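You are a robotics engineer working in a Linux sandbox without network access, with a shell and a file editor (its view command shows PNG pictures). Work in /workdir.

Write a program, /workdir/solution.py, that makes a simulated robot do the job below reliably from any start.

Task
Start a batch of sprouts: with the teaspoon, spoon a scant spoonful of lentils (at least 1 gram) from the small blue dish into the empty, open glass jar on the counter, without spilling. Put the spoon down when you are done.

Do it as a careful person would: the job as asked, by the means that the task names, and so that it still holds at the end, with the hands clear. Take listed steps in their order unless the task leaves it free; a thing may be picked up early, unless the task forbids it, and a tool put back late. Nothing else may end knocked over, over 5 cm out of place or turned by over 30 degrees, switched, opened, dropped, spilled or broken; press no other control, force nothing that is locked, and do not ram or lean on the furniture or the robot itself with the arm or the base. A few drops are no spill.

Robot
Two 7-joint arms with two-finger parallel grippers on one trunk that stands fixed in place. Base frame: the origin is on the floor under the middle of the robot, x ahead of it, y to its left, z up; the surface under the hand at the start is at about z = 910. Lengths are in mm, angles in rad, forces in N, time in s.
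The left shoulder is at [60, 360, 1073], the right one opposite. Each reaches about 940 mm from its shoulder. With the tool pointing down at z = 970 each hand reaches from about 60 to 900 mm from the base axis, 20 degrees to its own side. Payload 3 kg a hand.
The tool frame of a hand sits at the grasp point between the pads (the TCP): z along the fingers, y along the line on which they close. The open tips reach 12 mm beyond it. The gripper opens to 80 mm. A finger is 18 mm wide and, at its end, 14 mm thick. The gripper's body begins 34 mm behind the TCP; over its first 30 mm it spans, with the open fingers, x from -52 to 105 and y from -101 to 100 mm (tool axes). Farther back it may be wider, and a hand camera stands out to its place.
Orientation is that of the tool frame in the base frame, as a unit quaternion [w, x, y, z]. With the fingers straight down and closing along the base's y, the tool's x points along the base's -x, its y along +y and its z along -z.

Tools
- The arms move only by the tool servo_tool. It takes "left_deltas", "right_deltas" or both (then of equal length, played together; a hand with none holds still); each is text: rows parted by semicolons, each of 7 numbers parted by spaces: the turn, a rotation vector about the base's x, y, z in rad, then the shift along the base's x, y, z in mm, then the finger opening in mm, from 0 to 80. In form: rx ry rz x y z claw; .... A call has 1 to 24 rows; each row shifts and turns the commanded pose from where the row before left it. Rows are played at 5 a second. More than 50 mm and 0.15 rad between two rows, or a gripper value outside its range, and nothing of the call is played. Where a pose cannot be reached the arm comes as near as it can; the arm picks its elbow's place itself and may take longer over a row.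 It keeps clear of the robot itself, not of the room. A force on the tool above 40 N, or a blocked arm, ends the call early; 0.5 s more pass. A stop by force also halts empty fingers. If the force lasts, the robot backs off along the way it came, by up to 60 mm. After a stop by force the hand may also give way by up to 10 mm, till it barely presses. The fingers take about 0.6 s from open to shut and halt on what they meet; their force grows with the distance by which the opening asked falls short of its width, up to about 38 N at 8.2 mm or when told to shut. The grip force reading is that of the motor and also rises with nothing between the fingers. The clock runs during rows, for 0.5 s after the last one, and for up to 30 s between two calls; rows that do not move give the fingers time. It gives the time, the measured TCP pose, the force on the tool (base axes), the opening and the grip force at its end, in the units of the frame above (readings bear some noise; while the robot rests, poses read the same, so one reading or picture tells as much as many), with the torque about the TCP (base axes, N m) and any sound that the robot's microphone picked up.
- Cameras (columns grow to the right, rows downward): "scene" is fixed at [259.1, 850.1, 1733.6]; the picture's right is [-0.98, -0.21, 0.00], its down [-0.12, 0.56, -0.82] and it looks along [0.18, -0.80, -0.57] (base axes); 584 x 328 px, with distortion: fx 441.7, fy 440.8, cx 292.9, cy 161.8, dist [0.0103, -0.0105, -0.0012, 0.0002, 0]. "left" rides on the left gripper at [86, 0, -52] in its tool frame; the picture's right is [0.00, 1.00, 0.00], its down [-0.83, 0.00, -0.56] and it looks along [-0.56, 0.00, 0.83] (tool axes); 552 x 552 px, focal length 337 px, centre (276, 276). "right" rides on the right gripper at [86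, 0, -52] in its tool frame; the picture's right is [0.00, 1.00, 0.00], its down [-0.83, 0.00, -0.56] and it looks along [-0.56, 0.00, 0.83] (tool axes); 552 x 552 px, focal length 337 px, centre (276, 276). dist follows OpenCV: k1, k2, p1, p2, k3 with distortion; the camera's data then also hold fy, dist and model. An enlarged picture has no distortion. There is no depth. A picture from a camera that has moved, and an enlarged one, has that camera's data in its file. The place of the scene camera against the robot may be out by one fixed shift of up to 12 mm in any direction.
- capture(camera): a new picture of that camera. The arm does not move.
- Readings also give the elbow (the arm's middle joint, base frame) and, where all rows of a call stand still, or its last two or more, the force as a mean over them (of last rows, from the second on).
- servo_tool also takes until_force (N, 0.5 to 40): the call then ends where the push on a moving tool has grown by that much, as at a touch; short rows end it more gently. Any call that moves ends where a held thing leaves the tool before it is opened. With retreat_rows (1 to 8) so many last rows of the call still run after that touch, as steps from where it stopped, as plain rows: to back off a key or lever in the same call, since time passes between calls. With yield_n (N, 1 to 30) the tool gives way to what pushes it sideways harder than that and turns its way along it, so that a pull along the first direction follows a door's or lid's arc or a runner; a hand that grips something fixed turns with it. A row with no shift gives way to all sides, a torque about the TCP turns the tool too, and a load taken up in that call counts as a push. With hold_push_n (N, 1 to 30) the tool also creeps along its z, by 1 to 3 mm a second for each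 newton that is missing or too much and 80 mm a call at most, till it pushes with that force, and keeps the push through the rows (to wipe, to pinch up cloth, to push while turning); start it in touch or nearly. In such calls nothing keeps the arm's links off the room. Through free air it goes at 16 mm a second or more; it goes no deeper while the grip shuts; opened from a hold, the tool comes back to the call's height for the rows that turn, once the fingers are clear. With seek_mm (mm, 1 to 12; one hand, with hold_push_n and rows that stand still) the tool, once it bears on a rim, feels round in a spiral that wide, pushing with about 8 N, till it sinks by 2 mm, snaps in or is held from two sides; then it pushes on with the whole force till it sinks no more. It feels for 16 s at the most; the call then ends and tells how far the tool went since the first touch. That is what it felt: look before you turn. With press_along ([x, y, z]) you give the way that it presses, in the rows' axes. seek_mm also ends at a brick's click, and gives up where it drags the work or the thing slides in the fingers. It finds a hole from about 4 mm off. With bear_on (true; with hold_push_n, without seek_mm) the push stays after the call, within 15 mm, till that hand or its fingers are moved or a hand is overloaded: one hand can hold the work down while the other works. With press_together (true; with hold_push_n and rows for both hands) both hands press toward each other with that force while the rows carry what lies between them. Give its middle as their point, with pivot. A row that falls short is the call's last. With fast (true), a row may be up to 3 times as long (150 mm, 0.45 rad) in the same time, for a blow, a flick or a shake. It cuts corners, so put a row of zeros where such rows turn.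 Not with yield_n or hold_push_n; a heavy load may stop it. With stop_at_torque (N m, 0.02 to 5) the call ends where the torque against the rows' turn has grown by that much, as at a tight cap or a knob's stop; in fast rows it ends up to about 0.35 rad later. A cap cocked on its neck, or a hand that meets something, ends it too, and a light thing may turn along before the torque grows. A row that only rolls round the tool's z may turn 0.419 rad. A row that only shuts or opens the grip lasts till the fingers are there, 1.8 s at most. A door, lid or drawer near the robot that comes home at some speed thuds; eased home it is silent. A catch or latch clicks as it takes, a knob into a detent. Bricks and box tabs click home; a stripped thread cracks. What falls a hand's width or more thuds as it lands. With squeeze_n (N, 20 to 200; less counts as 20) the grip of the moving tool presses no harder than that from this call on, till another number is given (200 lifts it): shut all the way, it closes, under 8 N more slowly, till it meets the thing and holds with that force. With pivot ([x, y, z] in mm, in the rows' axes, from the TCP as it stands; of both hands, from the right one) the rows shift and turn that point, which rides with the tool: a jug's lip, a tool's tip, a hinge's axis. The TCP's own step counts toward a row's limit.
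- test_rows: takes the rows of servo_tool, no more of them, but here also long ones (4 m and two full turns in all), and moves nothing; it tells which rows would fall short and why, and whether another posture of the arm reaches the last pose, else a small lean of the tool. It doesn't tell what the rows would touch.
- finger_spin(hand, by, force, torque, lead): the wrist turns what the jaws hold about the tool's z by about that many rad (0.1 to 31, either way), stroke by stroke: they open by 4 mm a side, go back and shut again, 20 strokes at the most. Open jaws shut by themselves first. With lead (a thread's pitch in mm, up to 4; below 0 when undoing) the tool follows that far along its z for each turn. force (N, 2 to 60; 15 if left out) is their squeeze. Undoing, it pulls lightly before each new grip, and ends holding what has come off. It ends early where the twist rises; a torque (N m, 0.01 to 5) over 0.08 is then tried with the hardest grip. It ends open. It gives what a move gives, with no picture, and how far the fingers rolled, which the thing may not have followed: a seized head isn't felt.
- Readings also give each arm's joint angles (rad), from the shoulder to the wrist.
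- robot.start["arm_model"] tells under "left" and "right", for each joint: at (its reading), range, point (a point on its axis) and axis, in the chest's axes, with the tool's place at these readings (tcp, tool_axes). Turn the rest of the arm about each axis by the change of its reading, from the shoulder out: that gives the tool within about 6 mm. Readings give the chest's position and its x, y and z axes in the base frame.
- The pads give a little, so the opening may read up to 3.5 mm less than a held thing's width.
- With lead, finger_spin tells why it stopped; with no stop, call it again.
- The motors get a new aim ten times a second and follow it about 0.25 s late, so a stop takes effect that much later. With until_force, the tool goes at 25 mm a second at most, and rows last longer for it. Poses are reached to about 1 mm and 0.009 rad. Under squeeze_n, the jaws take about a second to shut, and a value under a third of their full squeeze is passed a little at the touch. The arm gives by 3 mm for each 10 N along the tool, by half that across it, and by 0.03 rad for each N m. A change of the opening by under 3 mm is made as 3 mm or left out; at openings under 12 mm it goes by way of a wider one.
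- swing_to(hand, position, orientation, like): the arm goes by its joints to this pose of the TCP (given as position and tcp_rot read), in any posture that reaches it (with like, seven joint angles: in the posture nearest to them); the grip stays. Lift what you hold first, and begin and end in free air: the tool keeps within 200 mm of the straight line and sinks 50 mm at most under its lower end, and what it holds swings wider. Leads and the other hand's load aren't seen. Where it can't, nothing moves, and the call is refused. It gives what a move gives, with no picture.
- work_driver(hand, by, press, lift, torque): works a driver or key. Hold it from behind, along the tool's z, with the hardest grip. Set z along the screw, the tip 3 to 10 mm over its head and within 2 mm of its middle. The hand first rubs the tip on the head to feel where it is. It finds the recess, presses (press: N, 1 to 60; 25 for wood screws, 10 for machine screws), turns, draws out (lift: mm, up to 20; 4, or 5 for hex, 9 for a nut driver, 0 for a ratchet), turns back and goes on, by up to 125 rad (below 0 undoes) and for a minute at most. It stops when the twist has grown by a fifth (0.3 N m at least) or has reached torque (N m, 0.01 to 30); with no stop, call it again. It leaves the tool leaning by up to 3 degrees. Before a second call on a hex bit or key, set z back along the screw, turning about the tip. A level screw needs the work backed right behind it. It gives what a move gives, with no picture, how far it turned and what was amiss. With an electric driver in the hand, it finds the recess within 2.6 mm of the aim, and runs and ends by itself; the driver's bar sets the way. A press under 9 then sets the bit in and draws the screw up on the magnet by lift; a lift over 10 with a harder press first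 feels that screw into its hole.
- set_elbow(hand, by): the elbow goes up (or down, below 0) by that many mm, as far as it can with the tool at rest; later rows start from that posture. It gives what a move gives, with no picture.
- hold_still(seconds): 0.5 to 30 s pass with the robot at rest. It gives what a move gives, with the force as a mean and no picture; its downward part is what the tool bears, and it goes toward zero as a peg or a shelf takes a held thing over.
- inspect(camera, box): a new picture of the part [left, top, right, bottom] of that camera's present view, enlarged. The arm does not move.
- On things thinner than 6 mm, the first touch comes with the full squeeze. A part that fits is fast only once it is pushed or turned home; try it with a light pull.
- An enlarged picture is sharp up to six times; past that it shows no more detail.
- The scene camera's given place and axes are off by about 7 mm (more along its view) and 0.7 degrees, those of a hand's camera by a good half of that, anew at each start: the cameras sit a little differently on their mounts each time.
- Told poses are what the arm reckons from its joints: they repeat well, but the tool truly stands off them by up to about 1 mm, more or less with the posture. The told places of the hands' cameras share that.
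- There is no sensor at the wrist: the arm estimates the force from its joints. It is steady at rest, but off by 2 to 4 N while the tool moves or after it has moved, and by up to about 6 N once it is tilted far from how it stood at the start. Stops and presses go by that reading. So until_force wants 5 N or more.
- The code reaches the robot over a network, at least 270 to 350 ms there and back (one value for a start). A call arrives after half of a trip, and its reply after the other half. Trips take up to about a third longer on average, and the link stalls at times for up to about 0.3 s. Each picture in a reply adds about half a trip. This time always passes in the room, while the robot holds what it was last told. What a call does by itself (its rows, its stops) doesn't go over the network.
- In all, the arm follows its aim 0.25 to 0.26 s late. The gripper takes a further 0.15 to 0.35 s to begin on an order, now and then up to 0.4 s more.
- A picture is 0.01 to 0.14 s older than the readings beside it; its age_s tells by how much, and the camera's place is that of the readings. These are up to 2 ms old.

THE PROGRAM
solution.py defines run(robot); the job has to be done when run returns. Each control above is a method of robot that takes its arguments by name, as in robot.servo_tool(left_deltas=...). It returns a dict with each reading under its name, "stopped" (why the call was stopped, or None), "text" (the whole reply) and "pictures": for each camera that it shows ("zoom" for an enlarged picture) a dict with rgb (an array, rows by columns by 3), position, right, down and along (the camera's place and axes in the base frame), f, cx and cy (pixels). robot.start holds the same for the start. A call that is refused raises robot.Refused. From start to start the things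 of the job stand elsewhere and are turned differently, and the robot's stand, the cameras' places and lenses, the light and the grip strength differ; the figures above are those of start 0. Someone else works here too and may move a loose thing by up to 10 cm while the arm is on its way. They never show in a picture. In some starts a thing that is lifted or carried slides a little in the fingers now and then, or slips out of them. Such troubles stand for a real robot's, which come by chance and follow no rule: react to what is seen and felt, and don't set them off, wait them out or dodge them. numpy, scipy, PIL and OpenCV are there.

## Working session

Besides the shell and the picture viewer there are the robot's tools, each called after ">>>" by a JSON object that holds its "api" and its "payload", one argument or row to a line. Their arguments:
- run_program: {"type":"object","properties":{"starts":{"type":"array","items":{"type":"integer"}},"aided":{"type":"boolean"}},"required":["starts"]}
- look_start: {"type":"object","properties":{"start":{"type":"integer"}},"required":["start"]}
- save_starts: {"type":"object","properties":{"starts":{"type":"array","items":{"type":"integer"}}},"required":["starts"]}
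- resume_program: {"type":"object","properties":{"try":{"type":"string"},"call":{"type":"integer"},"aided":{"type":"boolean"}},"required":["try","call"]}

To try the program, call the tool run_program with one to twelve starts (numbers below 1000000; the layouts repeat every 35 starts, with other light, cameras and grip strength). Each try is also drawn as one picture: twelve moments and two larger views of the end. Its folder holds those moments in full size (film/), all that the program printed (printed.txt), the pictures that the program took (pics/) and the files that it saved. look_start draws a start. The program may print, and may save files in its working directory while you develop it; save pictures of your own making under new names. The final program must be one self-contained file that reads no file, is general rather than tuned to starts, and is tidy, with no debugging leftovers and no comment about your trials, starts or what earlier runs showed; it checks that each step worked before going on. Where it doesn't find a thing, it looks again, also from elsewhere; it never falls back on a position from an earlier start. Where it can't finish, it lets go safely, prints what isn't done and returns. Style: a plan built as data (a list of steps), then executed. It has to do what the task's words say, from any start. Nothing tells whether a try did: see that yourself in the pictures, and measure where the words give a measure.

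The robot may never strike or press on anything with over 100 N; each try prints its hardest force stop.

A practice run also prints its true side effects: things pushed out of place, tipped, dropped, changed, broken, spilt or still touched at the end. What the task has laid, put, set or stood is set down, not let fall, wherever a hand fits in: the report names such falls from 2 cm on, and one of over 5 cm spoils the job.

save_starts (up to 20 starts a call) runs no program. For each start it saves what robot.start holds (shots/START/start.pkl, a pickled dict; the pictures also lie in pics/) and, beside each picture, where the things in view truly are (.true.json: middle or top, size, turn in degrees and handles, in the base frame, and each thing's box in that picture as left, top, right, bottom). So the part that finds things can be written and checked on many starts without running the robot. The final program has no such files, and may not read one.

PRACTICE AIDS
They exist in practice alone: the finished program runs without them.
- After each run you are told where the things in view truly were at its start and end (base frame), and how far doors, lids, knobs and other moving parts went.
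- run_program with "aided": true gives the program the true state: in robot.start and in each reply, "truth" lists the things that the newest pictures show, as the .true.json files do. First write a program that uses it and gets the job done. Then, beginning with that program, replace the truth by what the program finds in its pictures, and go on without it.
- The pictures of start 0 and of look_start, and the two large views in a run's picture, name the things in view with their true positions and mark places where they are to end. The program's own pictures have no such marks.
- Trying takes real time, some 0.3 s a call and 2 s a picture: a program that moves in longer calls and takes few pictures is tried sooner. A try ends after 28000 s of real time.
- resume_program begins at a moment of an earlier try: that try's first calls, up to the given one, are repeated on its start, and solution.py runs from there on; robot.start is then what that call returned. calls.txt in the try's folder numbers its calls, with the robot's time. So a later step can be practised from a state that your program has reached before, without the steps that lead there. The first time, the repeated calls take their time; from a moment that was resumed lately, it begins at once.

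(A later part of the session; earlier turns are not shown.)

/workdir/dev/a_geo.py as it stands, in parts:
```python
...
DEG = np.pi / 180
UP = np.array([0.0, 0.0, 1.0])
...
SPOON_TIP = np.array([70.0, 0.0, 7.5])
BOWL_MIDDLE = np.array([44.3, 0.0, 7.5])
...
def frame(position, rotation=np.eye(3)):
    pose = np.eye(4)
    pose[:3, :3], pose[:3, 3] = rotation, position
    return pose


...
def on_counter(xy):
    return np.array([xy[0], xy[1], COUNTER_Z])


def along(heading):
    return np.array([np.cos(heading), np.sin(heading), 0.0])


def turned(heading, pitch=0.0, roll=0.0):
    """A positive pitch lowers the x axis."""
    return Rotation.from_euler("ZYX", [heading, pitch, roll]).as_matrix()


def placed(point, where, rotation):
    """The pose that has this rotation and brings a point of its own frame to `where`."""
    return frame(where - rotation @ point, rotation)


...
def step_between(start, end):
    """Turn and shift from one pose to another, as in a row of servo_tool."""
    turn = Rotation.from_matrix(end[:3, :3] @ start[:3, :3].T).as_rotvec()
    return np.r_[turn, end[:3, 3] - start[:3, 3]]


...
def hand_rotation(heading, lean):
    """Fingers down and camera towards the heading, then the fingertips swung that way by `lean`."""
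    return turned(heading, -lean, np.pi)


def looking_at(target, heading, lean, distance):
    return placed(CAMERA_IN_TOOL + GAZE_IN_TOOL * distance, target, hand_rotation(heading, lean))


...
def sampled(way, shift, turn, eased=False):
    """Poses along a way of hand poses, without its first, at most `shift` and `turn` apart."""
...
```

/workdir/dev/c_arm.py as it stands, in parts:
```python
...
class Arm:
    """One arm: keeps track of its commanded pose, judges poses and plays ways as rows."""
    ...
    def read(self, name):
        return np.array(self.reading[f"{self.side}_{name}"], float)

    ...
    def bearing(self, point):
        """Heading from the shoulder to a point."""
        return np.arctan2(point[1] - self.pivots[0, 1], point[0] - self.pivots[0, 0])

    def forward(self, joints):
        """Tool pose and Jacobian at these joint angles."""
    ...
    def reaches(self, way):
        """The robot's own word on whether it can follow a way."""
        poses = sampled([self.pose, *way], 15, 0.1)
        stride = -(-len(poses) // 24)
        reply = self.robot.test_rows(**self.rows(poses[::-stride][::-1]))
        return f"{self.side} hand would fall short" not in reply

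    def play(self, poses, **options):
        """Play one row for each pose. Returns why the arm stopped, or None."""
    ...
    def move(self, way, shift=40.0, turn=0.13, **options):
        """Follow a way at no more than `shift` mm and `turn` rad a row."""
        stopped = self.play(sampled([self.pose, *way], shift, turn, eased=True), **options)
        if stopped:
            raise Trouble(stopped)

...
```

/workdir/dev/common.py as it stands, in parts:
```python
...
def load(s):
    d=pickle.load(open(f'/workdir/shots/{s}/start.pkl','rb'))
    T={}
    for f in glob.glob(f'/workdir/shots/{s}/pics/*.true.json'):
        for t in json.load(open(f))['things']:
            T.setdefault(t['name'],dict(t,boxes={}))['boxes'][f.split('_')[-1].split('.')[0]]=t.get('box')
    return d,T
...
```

```bash
cd /workdir/dev; cat > p7.py <<'E'
def truth(r,name):
    for t in r['truth']:
        if t['name']==name: return t
def hold(lean,s): return frame([s,0,0.5+9*abs(np.sin(lean))+12*np.cos(lean)],hand_rotation(0,lean))
def run(robot):
    import pickle
    A=Arm(robot,'right'); L=Arm(robot,'left'); log=[]
    d=on_counter(truth(robot.start,'lentil dish')['centre']); j=on_counter(truth(robot.start,'mason jar')['centre'])
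    L.move([frame([400,520,1300],hand_rotation(-np.pi,0))])
    az=A.bearing(d); G=hold(40*DEG,-30); A.claw=10
    home=looking_at(d,az-20*DEG,36*DEG,450)
    def go(w):
        st=A.play(sampled([A.pose,w],45,0.14)); log.append((w,A.read('joint angles'),A.read('elbow'),st)); return st
    def seq(tag,W):
        go(home); o=f'{tag} test {A.reaches(W)}'
        for k,w in enumerate(W):
            st=go(w)
            if k in (1,len(W)-1) or st: o+=f" | {A.read('joint angles').round(1)[[2,4,5,6]]} e{A.read('elbow')[2]:.0f} {'SHORT' if st else ''}"
        print(o)
        for w in W[::-1][1:]: go(w)
    for h in (20,35,50,65):
        seq(f'scoop{h}',[placed(SPOON_TIP,d+along(h*DEG)*x+UP*(z+10),turned(h*DEG,p*DEG))@G for x,z,p in [(5,200,40),(-2,7,49),(31,8,32),(33,62,-8)]])
    az=A.bearing(j)
    for h in (-30,-5,20):
        for sg in (1,-1):
            seq(f'pour{h} {sg}',[placed(BOWL_MIDDLE,j+UP*z,turned(az+h*DEG,p*DEG,sg*ro*DEG))@G for z,p,ro in [(205,-5,0),(182,18,0),(180,20,50),(180,20,100)]])
    pickle.dump((robot.start,log),open('iklog.pkl','wb'))
E
cat a_geo.py c_arm.py p7.py > ../solution.py
```

```text
(no output)
```

>>> {"api": "run_program", "payload": {
  "starts": [33,28],
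  "aided": true
}}

```text
start 33: the program ran to its end; ended at 180 s after 92 calls; force stops 0; side effects: none; picture: runs/013_start33/film.png
truly, at the start (base frame, mm): teaspoon middle [580.0, -90.0, 917.0], turned 0.0 degrees; lentil dish middle [655.0, 10.0, 933.0], turned 128.0 degrees; mason jar middle [666.0, 212.0, 996.0], turned -155.0 degrees; radish seed pouch middle [870.0, 314.0, 973.0]; rag middle [768.0, 432.0, 915.0], its own corners [[625.0, 509.0, 911.0], [724.0, 295.0, 911.0], [875.0, 339.0, 924.0], [686.0, 481.0, 914.0]], 61% lying open; mesh lid middle [800.0, 100.0, 919.0], turned -90.0 degrees; kitchen scale tare button middle [668.0, -371.0, 929.0], slid to -0.0 (shut 0.0, open 2.0); kitchen scale middle [750.0, -310.0, 919.0], turned -86.0 degrees; radish seed dish middle [780.0, -140.0, 933.0], turned -90.0 degrees
truly, at the end (base frame, mm): teaspoon middle [580.0, -90.0, 917.0], turned 0.0 degrees; lentil dish middle [655.0, 10.0, 933.0], turned 128.0 degrees; mason jar middle [666.0, 212.0, 996.0], turned -155.0 degrees; mesh lid middle [800.0, 100.0, 919.0], turned -90.0 degrees; radish seed pouch middle [870.0, 314.0, 973.0]; radish seed dish middle [780.0, -140.0, 933.0], turned -90.0 degrees; measuring cup middle [930.0, -35.0, 936.0], turned 10.0 degrees; rag middle [768.0, 432.0, 915.0], its own corners [[625.0, 509.0, 911.0], [724.0, 295.0, 911.0], [875.0, 339.0, 924.0], [686.0, 481.0, 914.0]], 61% lying open; pea seed pouch middle [1020.0, 216.0, 973.0]
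truly, parts that move: kitchen scale tare button slides from 0 (shut) to 2 (open) mm: -0 at the start, -0 to -0 on the way, -0 at the end
scoop20 test True | [ 0.3 -0.1  1.3 -2.8] e1325  | [-0.5 -2.   0.  -0.9] e1352 
scoop35 test True | [ 0.1 -0.1  1.3 -3.2] e1328  | [ 0.2 -0.  -0.4 -3.2] e1351 
scoop50 test True | [ 0.2 -0.1  1.3 -3.4] e1326  | [ 1.  -0.1 -0.2 -3.7] e1329 
scoop65 test True | [ 0.6 -0.4  1.3 -3.5] e1314  | [ 1.2 -0.5  0.  -3.6] e1274 
pour-30 1 test True | [ 2.3  0.3  1.  -2.7] e1281  | [ 2.2  2.5  0.7 -3.5] e1318 
pour-30 -1 test False | [ 1.9  0.7  1.2 -2.9] e1245  | [ 1.9  0.3  1.7 -3.1] e1153 SHORT
pour-5 1 test True | [ 2.4  0.4  0.9 -3.2] e1305  | [ 2.4  2.1  1.2 -3.3] e1311 
pour-5 -1 test False | [ 2.2  0.6  1.  -3.4] e1290  | [ 2.   0.2  1.7 -3.1] e1149 SHORT
pour20 1 test True | [ 1.1 -0.7  1.1 -3.2] e1268  | [ 1.4  0.2  0.9 -2.8] e1141 
pour20 -1 test False | [ 1.1 -0.7  1.1 -3.2] e1267  | [ 0.6 -1.4  1.9 -3. ] e1160 SHORT

start 28: the program ran to its end; ended at 189 s after 94 calls; force stops 1, the hardest at 40 N; side effects: none; picture: runs/013_start28/film.png
truly, at the start (base frame, mm): teaspoon middle [535.0, -200.0, 917.0], turned -29.0 degrees; lentil dish middle [531.0, -71.0, 933.0], turned 143.0 degrees; mason jar middle [523.0, 93.0, 996.0], turned 58.0 degrees; radish seed pouch middle [820.0, 214.0, 973.0]; rag middle [718.0, 332.0, 915.0], its own corners [[575.0, 409.0, 911.0], [674.0, 195.0, 911.0], [825.0, 239.0, 924.0], [636.0, 381.0, 914.0]], 61% lying open; radish seed dish middle [730.0, -240.0, 933.0], turned -90.0 degrees; kitchen scale tare button middle [618.0, -471.0, 929.0], slid to -0.0 (shut 0.0, open 2.0); kitchen scale middle [700.0, -410.0, 919.0], turned -86.0 degrees; mesh lid middle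 [750.0, 0.0, 919.0], turned -90.0 degrees
truly, at the end (base frame, mm): teaspoon middle [535.0, -200.0, 917.0], turned -29.0 degrees; lentil dish middle [531.0, -71.0, 933.0], turned 143.0 degrees; mason jar middle [469.0, 111.0, 996.0], turned 53.0 degrees; mesh lid middle [750.0, 0.0, 919.0], turned -90.0 degrees; radish seed dish middle [730.0, -240.0, 933.0], turned -90.0 degrees; radish seed pouch middle [820.0, 214.0, 973.0]; rag middle [718.0, 332.0, 915.0], its own corners [[575.0, 409.0, 911.0], [674.0, 195.0, 911.0], [825.0, 239.0, 924.0], [636.0, 381.0, 914.0]], 61% lying open; measuring cup middle [880.0, -135.0, 936.0], turned 10.0 degrees
truly, parts that move: kitchen scale tare button slides from 0 (shut) to 2 (open) mm: -0 at the start, -0 to -0 on the way, -0 at the end
scoop20 test True | [-0.2  0.   1.1 -3. ] e1390  | [ 0.1 -2.4  0.1 -0.7] e1396 
scoop35 test True | [-0.2 -0.   1.1 -3.2] e1390  | [-1.  -0.2 -0.5 -3.1] e1390 
scoop50 test True | [-0.1 -0.1  1.1 -3.5] e1390  | [-1.5 -0.1 -0.4 -3.7] e1362 
scoop65 test True | [-1.5 -0.5  1.2 -3.4] e1363  | [-1.7 -1.1 -0.  -3.3] e1287 
pour-30 1 test True | [-0.6 -0.4  0.8 -2.3] e1393  | [-1.5 -2.7  0.4  0. ] e1076 
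pour-30 -1 test True | [-1.4 -1.   1.1 -1.9] e1344  | [-1.2 -0.9  1.3 -3. ] e1302 
pour-5 1 test True | [-1.3 -0.9  0.9 -2.5] e1343  | [-1.6 -0.5 -0.  -2.2] e1123 
pour-5 -1 test False | [-1.3 -0.8  0.9 -2.5] e1349  | [-1.1 -0.   2.1 -2.6] e1247 SHORT
pour20 1 test True | [-1.3 -0.8  1.  -3. ] e1310  | [-1.5 -0.1  0.7 -2.6] e1108 
pour20 -1 test True | [-1.3 -0.8  1.  -3. ] e1313  | [-1.5  0.4 -0.6  2. ] e1227
```

View /workdir/runs/013_start28/film.png

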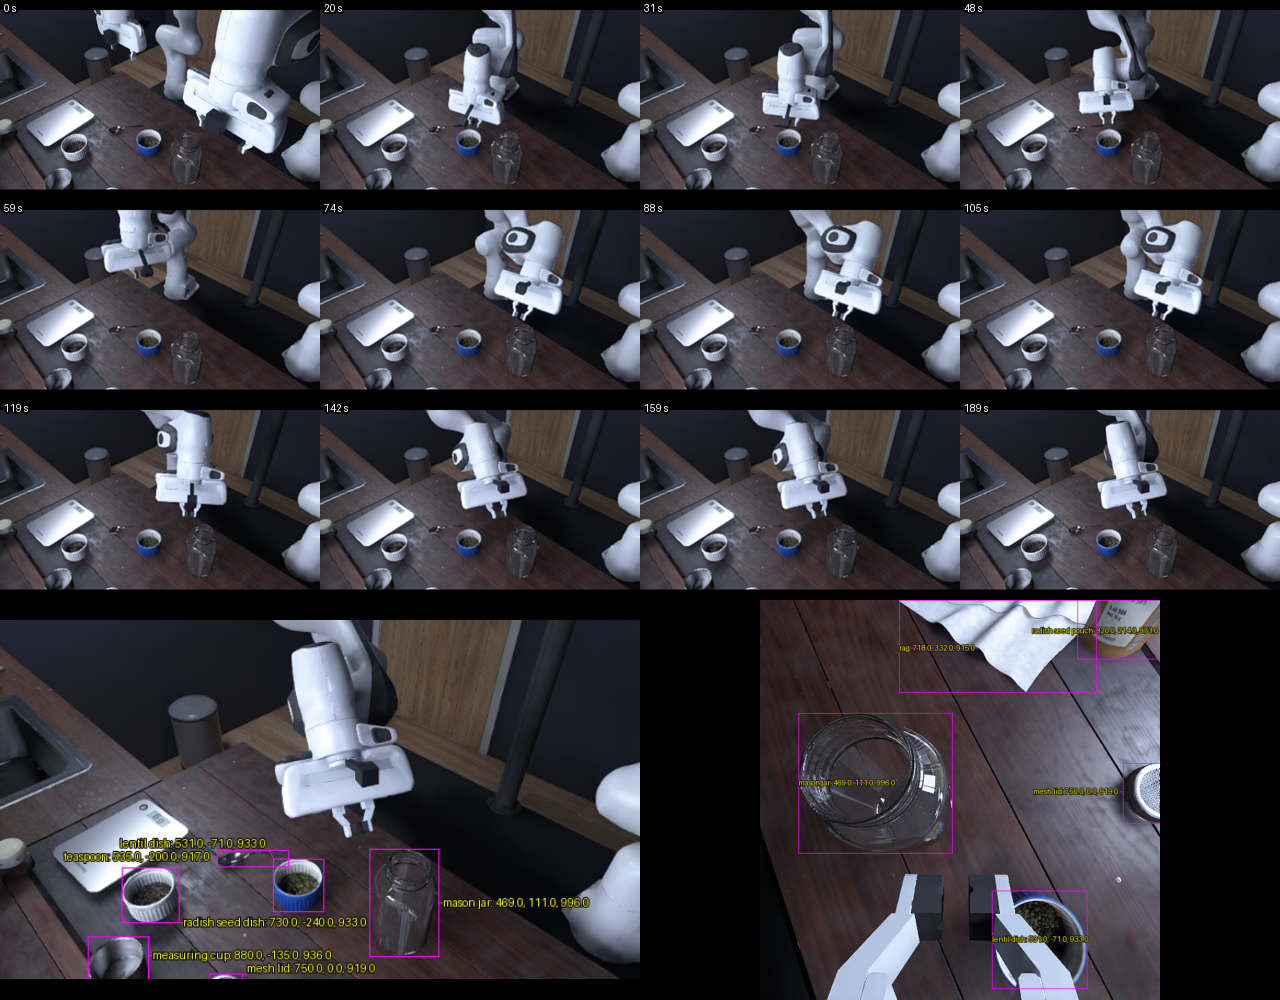

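```bash
cd /workdir/dev; python3 - <<'E'
import pickle,numpy as np
np.set_printoptions(suppress=True,linewidth=200)
st,log=pickle.load(open('../runs/013_start28/iklog.pkl','rb'))
for k,(w,q,e,s) in enumerate(log):
    if s or k<9 or 32<=k<=38: print(k,w[:3,3].round(),q.round(2),e.round(),(s or '')[:110])
E
```

```text
0 [ 477.  -82. 1267.] [ 0.65 -0.49 -0.    2.27 -0.36  0.82 -2.52] [  -1. -407. 1390.] 
1 [ 469.  -94. 1190.] [ 0.76 -0.24 -0.16  2.03 -0.04  1.35 -2.88] [  71. -368. 1399.] 
2 [ 473.  -92. 1008.] [ 0.74 -0.02 -0.18  2.22  0.04  1.08 -2.95] [ 126. -319. 1390.] 
3 [484. -88. 988.] [ 0.74 -0.08 -0.16  2.44 -0.06  0.65 -2.87] [ 110. -333. 1395.] 
4 [468. -94. 976.] [ 0.36 -0.1   0.13  2.51 -2.36  0.13 -0.68] [ 102. -333. 1396.] 
5 [484. -88. 988.] [ 0.68 -0.08 -0.1   2.44 -0.06  0.65 -2.88] [ 109. -331. 1395.] 
6 [ 473.  -92. 1008.] [ 0.67 -0.01 -0.11  2.22  0.04  1.09 -2.95] [ 127. -318. 1390.] 
7 [ 469.  -94. 1190.] [ 0.66 -0.24 -0.08  2.02 -0.02  1.36 -2.91] [  68. -362. 1399.] 
8 [ 477.  -82. 1267.] [ 0.58 -0.5   0.06  2.27 -0.3   0.81 -2.56] [  -8. -398. 1390.] 
32 [ 477.  -82. 1267.] [ 1.43 -0.62 -0.59  2.22 -0.83  1.03 -2.21] [  88. -493. 1370.] 
33 [ 451.   74. 1116.] [ 1.46 -0.16 -0.56  2.28 -1.09  0.58 -1.69] [ 106. -345. 1396.] 
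34 [ 457.   76. 1123.] [ 1.54 -0.08 -0.65  2.1  -0.37  0.82 -2.3 ] [ 111. -321. 1393.] 
35 [ 459.   70. 1120.] [ 1.84 -0.29 -0.98  2.42  0.41  0.12 -2.53] [ 138. -385. 1389.] 
36 [ 457.   68. 1114.] [ 2.32 -1.58 -1.5   2.34 -2.74  0.43  0.02] [ 336. -535. 1076.] 
37 [ 459.   70. 1120.] [ 2.23 -0.83 -1.4   2.32 -1.2   0.4  -1.36] [ 262. -487. 1296.] 
38 [ 457.   76. 1123.] [ 2.48 -0.61 -1.37  2.04 -0.99  1.15 -1.92] [ 242. -398. 1342.] 
60 [ 464.   54. 1114.] [ 1.58  0.86 -1.05  1.13 -0.02  2.07 -2.6 ] [ 129.  -92. 1247.] stopped in row 11 (right hand): the force on the tool passed its limit at 40 N (the readings are from after th
```

```bash
cd /workdir/dev
cat > t_mimic.py <<'E'
exec(open('a_geo.py').read()); exec(open('c_arm.py').read())
import pickle
np.set_printoptions(suppress=True,linewidth=200,precision=2)
class R: pass
data=[]
for s in (28,33):
    st,log=pickle.load(open(f'../runs/013_start{s}/iklog.pkl','rb'))
    r=R(); r.start=st; A=Arm(r,'right')
    prev=(A.pose,A.read('joint angles'))
    for w,q,e,stop in log:
        if not stop and prev is not None and min(q[5],prev[1][5])>0.4 and min(q[6],prev[1][6])>-3.3: data.append((A,prev[0],prev[1],w,q))
        prev=None if stop else (w,q)
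print(len(data))
def sim(A,p0,q,w,W):
    for goal in sampled([p0,w],45,0.14):
        for _ in range(3):
            pose,J=A.forward(q); q=q+W*(np.linalg.pinv(J*W)@step_between(pose,goal))
    return q
for W in ([1]*7,[.5,.5,.5,.5,1,1,1],[1,1,.5,1,1,1,1]):
    E=np.array([sim(A,p0,q0,w,np.array(W))-q for A,p0,q0,w,q in data]); print(W,np.sqrt((E**2).mean(0)),np.abs(E).max())
E
python3 t_mimic.py
```

```text
88
[1, 1, 1, 1, 1, 1, 1] [0.22 0.18 0.16 0.17 0.22 0.09 0.13] 1.8426765837258041
[0.5, 0.5, 0.5, 0.5, 1, 1, 1] [0.21 0.22 0.15 0.18 0.28 0.12 0.16] 2.095428656936125
[1, 1, 0.5, 1, 1, 1, 1] [0.21 0.21 0.14 0.17 0.27 0.11 0.15] 2.0666635086825167
```

```bash
cd /workdir; ls; ls dev; cat dev/a_geo.py
```

```text
dev
pics
runs
shots
solution.py
start0
a_geo.py
c_arm.py
common.py
lib0.py
lib1.py
mont.py
p1.py
p2.py
p3.py
p4.py
p5.py
p5head.py
p6.py
p6body.py
p7.py
t_ik.py
t_mimic.py
"""Spoon lentils from the blue dish into the glass jar.

The right hand holds the spoon like a pen, its camera above the bowl, so that one picture shows
the spoon together with the dish or the jar. The left hand only lends its camera.

Poses are 4x4 matrices, in mm. The spoon's frame sits on the counter under the middle of a spoon
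that lies at rest: x towards its tip, z up.
"""
from collections import namedtuple

import cv2
import numpy as np
from scipy.optimize import least_squares
from scipy.spatial.transform import Rotation

DEG = np.pi / 180
UP = np.array([0.0, 0.0, 1.0])
COUNTER_Z = 910.0

# Shapes of the things; heights count from the counter.
DISH_RADIUS, DISH_BORE, DISH_HEIGHT = 44.5, 40.0, 46.0
JAR_RADIUS, JAR_SHOULDER = 49.0, 150.0
MOUTH_RADIUS, MOUTH_BORE, JAR_HEIGHT = 32.0, 28.5, 172.0
SPOON_TIP = np.array([70.0, 0.0, 7.5])
BOWL_MIDDLE = np.array([44.3, 0.0, 7.5])
HANDLE = np.array([  # place along the spoon, half width, height
    [-70, 1.8, 1.0], [-66, 3.8, 1.0], [-61, 5.0, 1.3], [-50, 4.6, 2.7], [-20, 2.9, 8.0],
    [-4, 2.2, 11.2], [4, 2.0, 12.0], [10, 2.0, 11.4], [18, 2.0, 8.0]])

CAMERA_IN_TOOL = np.array([86.0, 0.0, -52.0])
GAZE_IN_TOOL = np.array([-0.559, 0.0, 0.829])


class Trouble(Exception):
    """A step did not work."""


class SpoonLost(Trouble):
    """The spoon is no longer between the fingers."""


# ------------------------------------------------------------------------------------ geometry

def frame(position, rotation=np.eye(3)):
    pose = np.eye(4)
    pose[:3, :3], pose[:3, 3] = rotation, position
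    return pose


def apply(pose, points):
    return points @ pose[:3, :3].T + pose[:3, 3]


def raised(pose, height):
    return frame(UP * height) @ pose


def on_counter(xy):
    return np.array([xy[0], xy[1], COUNTER_Z])


def along(heading):
    return np.array([np.cos(heading), np.sin(heading), 0.0])


def turned(heading, pitch=0.0, roll=0.0):
    """A positive pitch lowers the x axis."""
    return Rotation.from_euler("ZYX", [heading, pitch, roll]).as_matrix()


def placed(point, where, rotation):
    """The pose that has this rotation and brings a point of its own frame to `where`."""
    return frame(where - rotation @ point, rotation)


def heading_of(pose):
    return np.arctan2(pose[1, 0], pose[0, 0])


def step_between(start, end):
    """Turn and shift from one pose to another, as in a row of servo_tool."""
    turn = Rotation.from_matrix(end[:3, :3] @ start[:3, :3].T).as_rotvec()
    return np.r_[turn, end[:3, 3] - start[:3, 3]]


def apart(one, other):
    """Distance and angle between two poses."""
    step = step_between(one, other)
    return np.linalg.norm(step[3:]), np.linalg.norm(step[:3])


def hand_rotation(heading, lean):
    """Fingers down and camera towards the heading, then the fingertips swung that way by `lean`."""
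    return turned(heading, -lean, np.pi)


def looking_at(target, heading, lean, distance):
    return placed(CAMERA_IN_TOOL + GAZE_IN_TOOL * distance, target, hand_rotation(heading, lean))


def wrist_twist(pose):
    """The hand's heading, counted so that it jumps only where the wrist cannot turn anyway."""
    _, _, z, w = Rotation.from_matrix(pose[:3, :3] @ hand_rotation(0, 0).T).as_quat()
    return (2 * np.arctan2(z, w) + 270 * DEG) % (2 * np.pi) - 270 * DEG


def blend(start, end, share):
    """The hand's pose part of the way between two poses."""
    twists = wrist_twist(start), wrist_twist(end)
    first, last = (turned(-twist) @ pose[:3, :3] for twist, pose in zip(twists, (start, end)))
    swing = Rotation.from_rotvec(Rotation.from_matrix(last @ first.T).as_rotvec() * share)
    rotation = turned(twists[0] + share * (twists[1] - twists[0])) @ swing.as_matrix() @ first
    return frame(start[:3, 3] + share * (end[:3, 3] - start[:3, 3]), rotation)


def sampled(way, shift, turn, eased=False):
    """Poses along a way of hand poses, without its first, at most `shift` and `turn` apart."""
    lengths = []
    for start, end in zip(way, way[1:]):
        distance, angle = apart(start, blend(start, end, 0.25))
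        lengths.append(4 * max(distance / shift, angle / turn, 1e-6))
    marks = np.r_[0, np.cumsum(lengths)]
    speeds = np.ones(int(np.ceil(marks[-1])))
    if eased:
        speeds = np.convolve(speeds, np.ones(4))
    places = np.interp(np.cumsum(speeds) / speeds.sum() * marks[-1], marks, np.arange(len(way)))
    legs = np.minimum(places.astype(int), len(way) - 2)
    return [blend(way[leg], way[leg + 1], place - leg) for leg, place in zip(legs, places)]


def bowl_rim(angles):
    """Points on the rim of the spoon's bowl; angle 0 is the tip."""
    width = 16.85 * np.sin(angles) * (1 - 0.12 * np.cos(angles))
    return BOWL_MIDDLE + np.stack([25.7 * np.cos(angles), width, 0 * angles], -1)


def handle_line(places, side=0):
    """Points along the handle: on its middle, or with side 1 or -1 on one of its edges."""
    places = np.asarray(places, float)
    width, height = (np.interp(places, HANDLE[:, 0], HANDLE[:, k]) for k in (1, 2))
    return np.stack([places, side * width, height], -1)


def box_points(*spans, spacing=12.0):
    """Points on the faces of a box."""
    axes = [np.linspace(low, high, int((high - low) / spacing) + 2) for low, high in spans]
    points = np.stack(np.meshgrid(*axes), -1).reshape(-1, 3)
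    return points[((points == points.min(0)) | (points == points.max(0))).any(1)]


def finger_points(opening):
    half = opening / 2
    finger = np.vstack([box_points((-9, 9), (half, half + 14), (-12, 12), spacing=5),
                        box_points((-10, 10), (half, half + 26), (-34, -22))])
    return np.vstack([finger, finger * [1, -1, 1]])


SPOON_POINTS = np.vstack([
    handle_line(np.arange(-70, 18, 3)) - UP,
    *(BOWL_MIDDLE + (bowl_rim(np.arange(0, 360, 15) * DEG) - BOWL_MIDDLE) * size - UP * 7.5 * (1 - size ** 2)
      for size in (1.0, 0.85, 0.65, 0.35))])

BODY_POINTS = np.vstack([
    box_points((-20, 20), (-102, 102), (-60, -34)),      # gripper
    box_points((-30, 30), (-104, 104), (-126, -60)),
    box_points((-52, -20), (-23, 23), (-90, -42)),       # housing on its back
    box_points((20, 80), (-8, 8), (-80, -55)),           # camera and its stalk
    box_points((66, 106), (-23, 23), (-85, -39)),
    box_points((100, 120), (-23, 23), (-85, -52)),
    box_points((-48, 48), (-48, 48), (-265, -105), spacing=20),   # wrist
    box_points((-75, 75), (-75, 75), (-160, -115), spacing=20)])


def clearance(points, posts):
    """Least distance from points to upright cylinders (x, y, radius, height) on the counter."""
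    if len(posts) == 0:
        return np.inf
    posts = np.asarray(posts)
    beside = np.hypot(points[:, :1] - posts[:, 0], points[:, 1:2] - posts[:, 1]) - posts[:, 2]
    above = points[:, 2:] - COUNTER_Z - posts[:, 3]
    outside = np.hypot(np.maximum(beside, 0), np.maximum(above, 0))
    return (outside + np.minimum(np.maximum(beside, above), 0)).min()
```

```bash
cd /workdir; cat dev/c_arm.py; cat dev/common.py; cat dev/t_ik.py
```

```text
# ---------------------------------------------------------------------------------------- arms

class Arm:
    """One arm: keeps track of its commanded pose, judges poses and plays ways as rows."""

    def __init__(self, robot, side):
        self.robot, self.side = robot, side
        self.reading = robot.start
        self.pose = self.measured()
        self.claw = 80.0
        self.holding = False
        model = robot.start["arm_model"][side]
        chest = frame(robot.start["chest position"], np.array(robot.start["chest axes"]).T)
        self.rest, self.ranges = np.array(model["at"]), np.array(model["range"])
        self.pivots = apply(chest, np.array(model["point"]))
        self.axes = np.array(model["axis"]) @ chest[:3, :3].T
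        self.tool = chest @ frame(model["tcp"], np.array(model["tool_axes"]).T)

    def read(self, name):
        return np.array(self.reading[f"{self.side}_{name}"], float)

    def measured(self):
        return frame(self.read("position"), Rotation.from_quat(np.roll(self.read("tcp_rot"), -1)).as_matrix())

    def bearing(self, point):
        """Heading from the shoulder to a point."""
        return np.arctan2(point[1] - self.pivots[0, 1], point[0] - self.pivots[0, 0])

    def forward(self, joints):
        """Tool pose and Jacobian at these joint angles."""
        turns = Rotation.from_rotvec(self.axes * (joints - self.rest)[:, None]).as_matrix()
        link, axes, pivots = np.eye(4), [], []
        for turn, axis, pivot in zip(turns, self.axes, self.pivots):
            axes.append(link[:3, :3] @ axis)
            pivots.append(apply(link, pivot))
            link = link @ placed(pivot, pivot, turn)
        pose = link @ self.tool
        return pose, np.hstack([axes, np.cross(axes, pose[:3, 3] - pivots)]).T

    def slack(self, way):
        """Least room (rad) that the joints have left along a way with the elbow up; below 0 if out of reach."""
        joints = self.read("joint angles")
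        weights = np.array([300.0] * 3 + [1.0] * 3)
        low, high = self.ranges.T.copy()
        low[3] = 0.6   # the arm is straight a little below this
        elbow_up = 25 * np.eye(7)[2]
        least = np.inf
        for goal in sampled([self.pose, *way], 90, 0.35):
            for _ in range(25):
                pose, jacobian = self.forward(joints)
                error = step_between(pose, goal) * weights
                if np.abs(error).max() < 2:
                    break
                system = np.vstack([jacobian * weights[:, None], elbow_up, 20 * np.eye(7)])
                change = np.linalg.lstsq(system, np.r_[error, -elbow_up @ joints, np.zeros(7)], rcond=None)[0]
                joints = joints + change / max(1, np.abs(change).max() / 0.4)
            else:
                return -1.0
            least = min(least, (joints - low).min(), (high - joints).min())
        return least

    def rows(self, poses):
        steps = (step_between(start, end) for start, end in zip([self.pose, *poses], poses))
        text = "; ".join(" ".join(f"{value:.5f}" for value in (*step, self.claw)) for step in steps)
        return {f"{self.side}_deltas": text}

    def reaches(self, way):
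        """The robot's own word on whether it can follow a way."""
        poses = sampled([self.pose, *way], 15, 0.1)
        stride = -(-len(poses) // 24)
        reply = self.robot.test_rows(**self.rows(poses[::-stride][::-1]))
        return f"{self.side} hand would fall short" not in reply

    def play(self, poses, **options):
        """Play one row for each pose. Returns why the arm stopped, or None."""
        for first in range(0, len(poses), 24):
            batch = poses[first:first + 24]
            self.reading = self.robot.servo_tool(**self.rows(batch), **options)
            stopped = self.reading["stopped"]
            distance, angle = apart(self.measured(), batch[-1])
            if not stopped and (distance > 3.5 or angle > 0.035):
                stopped = "the arm fell short"
            self.pose = self.measured() if stopped else batch[-1]
            if self.holding and (self.read("opening") < 1.2 or "left the tool" in (stopped or "")):
                self.holding = False
                raise SpoonLost("the spoon slipped out of the fingers")
            if stopped:
                return stopped
        return None

    def move(self, way, shift=40.0, turn=0.13, **options):
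        """Follow a way at no more than `shift` mm and `turn` rad a row."""
        stopped = self.play(sampled([self.pose, *way], shift, turn, eased=True), **options)
        if stopped:
            raise Trouble(stopped)

    def feel(self, goal, shift):
        """Creep towards a pose; True if something was touched on the way."""
        return self.play(sampled([self.pose, goal], shift, 0.05), until_force=6) is not None

    def set_claw(self, opening, **options):
        self.claw = opening
        self.play([self.pose], **options)


import pickle, json, glob, numpy as np
def load(s):
    d=pickle.load(open(f'/workdir/shots/{s}/start.pkl','rb'))
    T={}
    for f in glob.glob(f'/workdir/shots/{s}/pics/*.true.json'):
        for t in json.load(open(f))['things']:
            T.setdefault(t['name'],dict(t,boxes={}))['boxes'][f.split('_')[-1].split('.')[0]]=t.get('box')
    return d,T
import cv2
def montage(ims,cols,path,scale=1.0,labels=None):
    ims=[np.ascontiguousarray(i) for i in ims]
    if scale!=1: ims=[cv2.resize(i,None,fx=scale,fy=scale,interpolation=cv2.INTER_AREA if scale<1 else cv2.INTER_CUBIC) for i in ims]
    h=max(i.shape[0] for i in ims); w=max(i.shape[1] for i in ims)
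    rows=(len(ims)+cols-1)//cols
    M=np.zeros((rows*h,cols*w,3),np.uint8)
    for k,i in enumerate(ims):
        if i.ndim==2: i=np.dstack([i]*3)
        y,x=(k//cols)*h,(k%cols)*w
        M[y:y+i.shape[0],x:x+i.shape[1]]=i
        if labels: cv2.putText(M,str(labels[k]),(x+3,y+16),0,0.5,(255,255,0),1)
    cv2.imwrite(path,M[...,::-1])
def pic(path):
    path=path.replace('.png','').replace('.json','')
    p=json.load(open(path+'.json'))
    for k in ('position','right','down','along'): p[k]=np.array(p[k],float)
    p['rgb']=np.ascontiguousarray(cv2.imread(path+'.png')[...,::-1]); return p
def proj(p,P):
    d=np.asarray(P,float)-p['position']; z=d@p['along']
    return np.stack([p['cx']+p['f']*(d@p['right'])/z-0.5,p['cy']+p.get('fy',p['f'])*(d@p['down'])/z-0.5],-1)
def ortho(p,o,ex,ey,xr,yr,s):
    x=np.arange(xr[0],xr[1],1/s); y=np.arange(yr[1],yr[0],-1/s)
    P=np.asarray(o,float)+x[None,:,None]*np.asarray(ex,float)+y[:,None,None]*np.asarray(ey,float)
    uv=proj(p,P).astype(np.float32)
    return cv2.remap(p['rgb'],uv[...,0],uv[...,1],cv2.INTER_CUBIC)
def gam(im,g=0.6): return (255*(im/255.)**g).astype(np.uint8)
def grid(im,xr,yr,s,step=10):
    im=im.copy(); o=im.copy()
    for x in range(int(np.ceil(xr[0]/step))*step,xr[1],step):
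        u=int(round((x-xr[0])*s)); cv2.line(o,(u,0),(u,im.shape[0]),(0,255,0),1); cv2.putText(im,str(x),(u+2,12),0,0.4,(255,255,0),1);cv2.putText(o,str(x),(u+2,12),0,0.4,(255,255,0),1)
    for y in range(int(np.ceil(yr[0]/step))*step,yr[1],step):
        v=int(round((yr[1]-y)*s)); cv2.line(o,(0,v),(im.shape[1],v),(0,255,0),1); cv2.putText(im,str(y),(2,v-2),0,0.4,(255,255,0),1);cv2.putText(o,str(y),(2,v-2),0,0.4,(255,255,0),1)
    return cv2.addWeighted(im,0.7,o,0.3,0)
exec(open('a_geo.py').read()); exec(open('c_arm.py').read())
from common import load
import time
class R: pass
def hold(lean,s): return frame([s,0,0.5+9*abs(np.sin(lean))+12*np.cos(lean)],hand_rotation(0,lean))
for s in range(35):
    r=R(); r.start,T=load(s); A=Arm(r,'right'); t0=time.time()
    sp=frame(on_counter(T['teaspoon']['centre']),turned(T['teaspoon']['yaw']*DEG)); d=on_counter(T['lentil dish']['centre']); j=on_counter(T['mason jar']['centre'])
    posts=[(*d[:2],45,46),(*j[:2],49,150),(*j[:2],35,172)]
    az=A.bearing(d)
    views=[looking_at(d,az-200*DEG,0,520),looking_at(d,az-110*DEG,5*DEG,450),looking_at(d,az-20*DEG,36*DEG,450)]
    o=f'{s} az{az/DEG:.0f} views '+' '.join(f'{A.slack([v]):.2f}' for v in views)
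    G=hold(40*DEG,-30); P=np.vstack([BODY_POINTS,finger_points(24)])
    o+=f' | grasp {A.slack([views[2],raised(sp@G,100),sp@G]):.2f} clr {clearance(apply(sp@G,P),posts):.0f} | scoop '
    for h in range(-15,61,15):
        W=[placed(SPOON_TIP,d+along(h*DEG)*x+UP*z,turned(h*DEG,p*DEG))@G for x,z,p in [(5,62,40),(-6,22,50),(-2,7,49),(31,8,32),(35,30,15),(33,62,-8),(33,130,-5),(33,205,-5)]]
        o+=f' {h}:{A.slack([views[2]]+W):.2f}/{min(clearance(apply(w,P),posts[1:]) for w in W):.0f}'
    o+=' | pour '
    az=A.bearing(j)
    for h in (-30,-10,10):
      for sg in (1,-1):
        W=[placed(BOWL_MIDDLE,j+UP*z,turned(az+h*DEG,p*DEG,sg*ro*DEG))@G for z,p,ro in [(205,-5,0),(182,18,0),(180,20,50),(180,20,100)]]
        o+=f' {h}{"+-"[sg<0]}{A.slack([views[2]]+W):.2f}'
    print(o.replace('0.','.').replace('-1.00','X'))
print(time.time()-t0)
```

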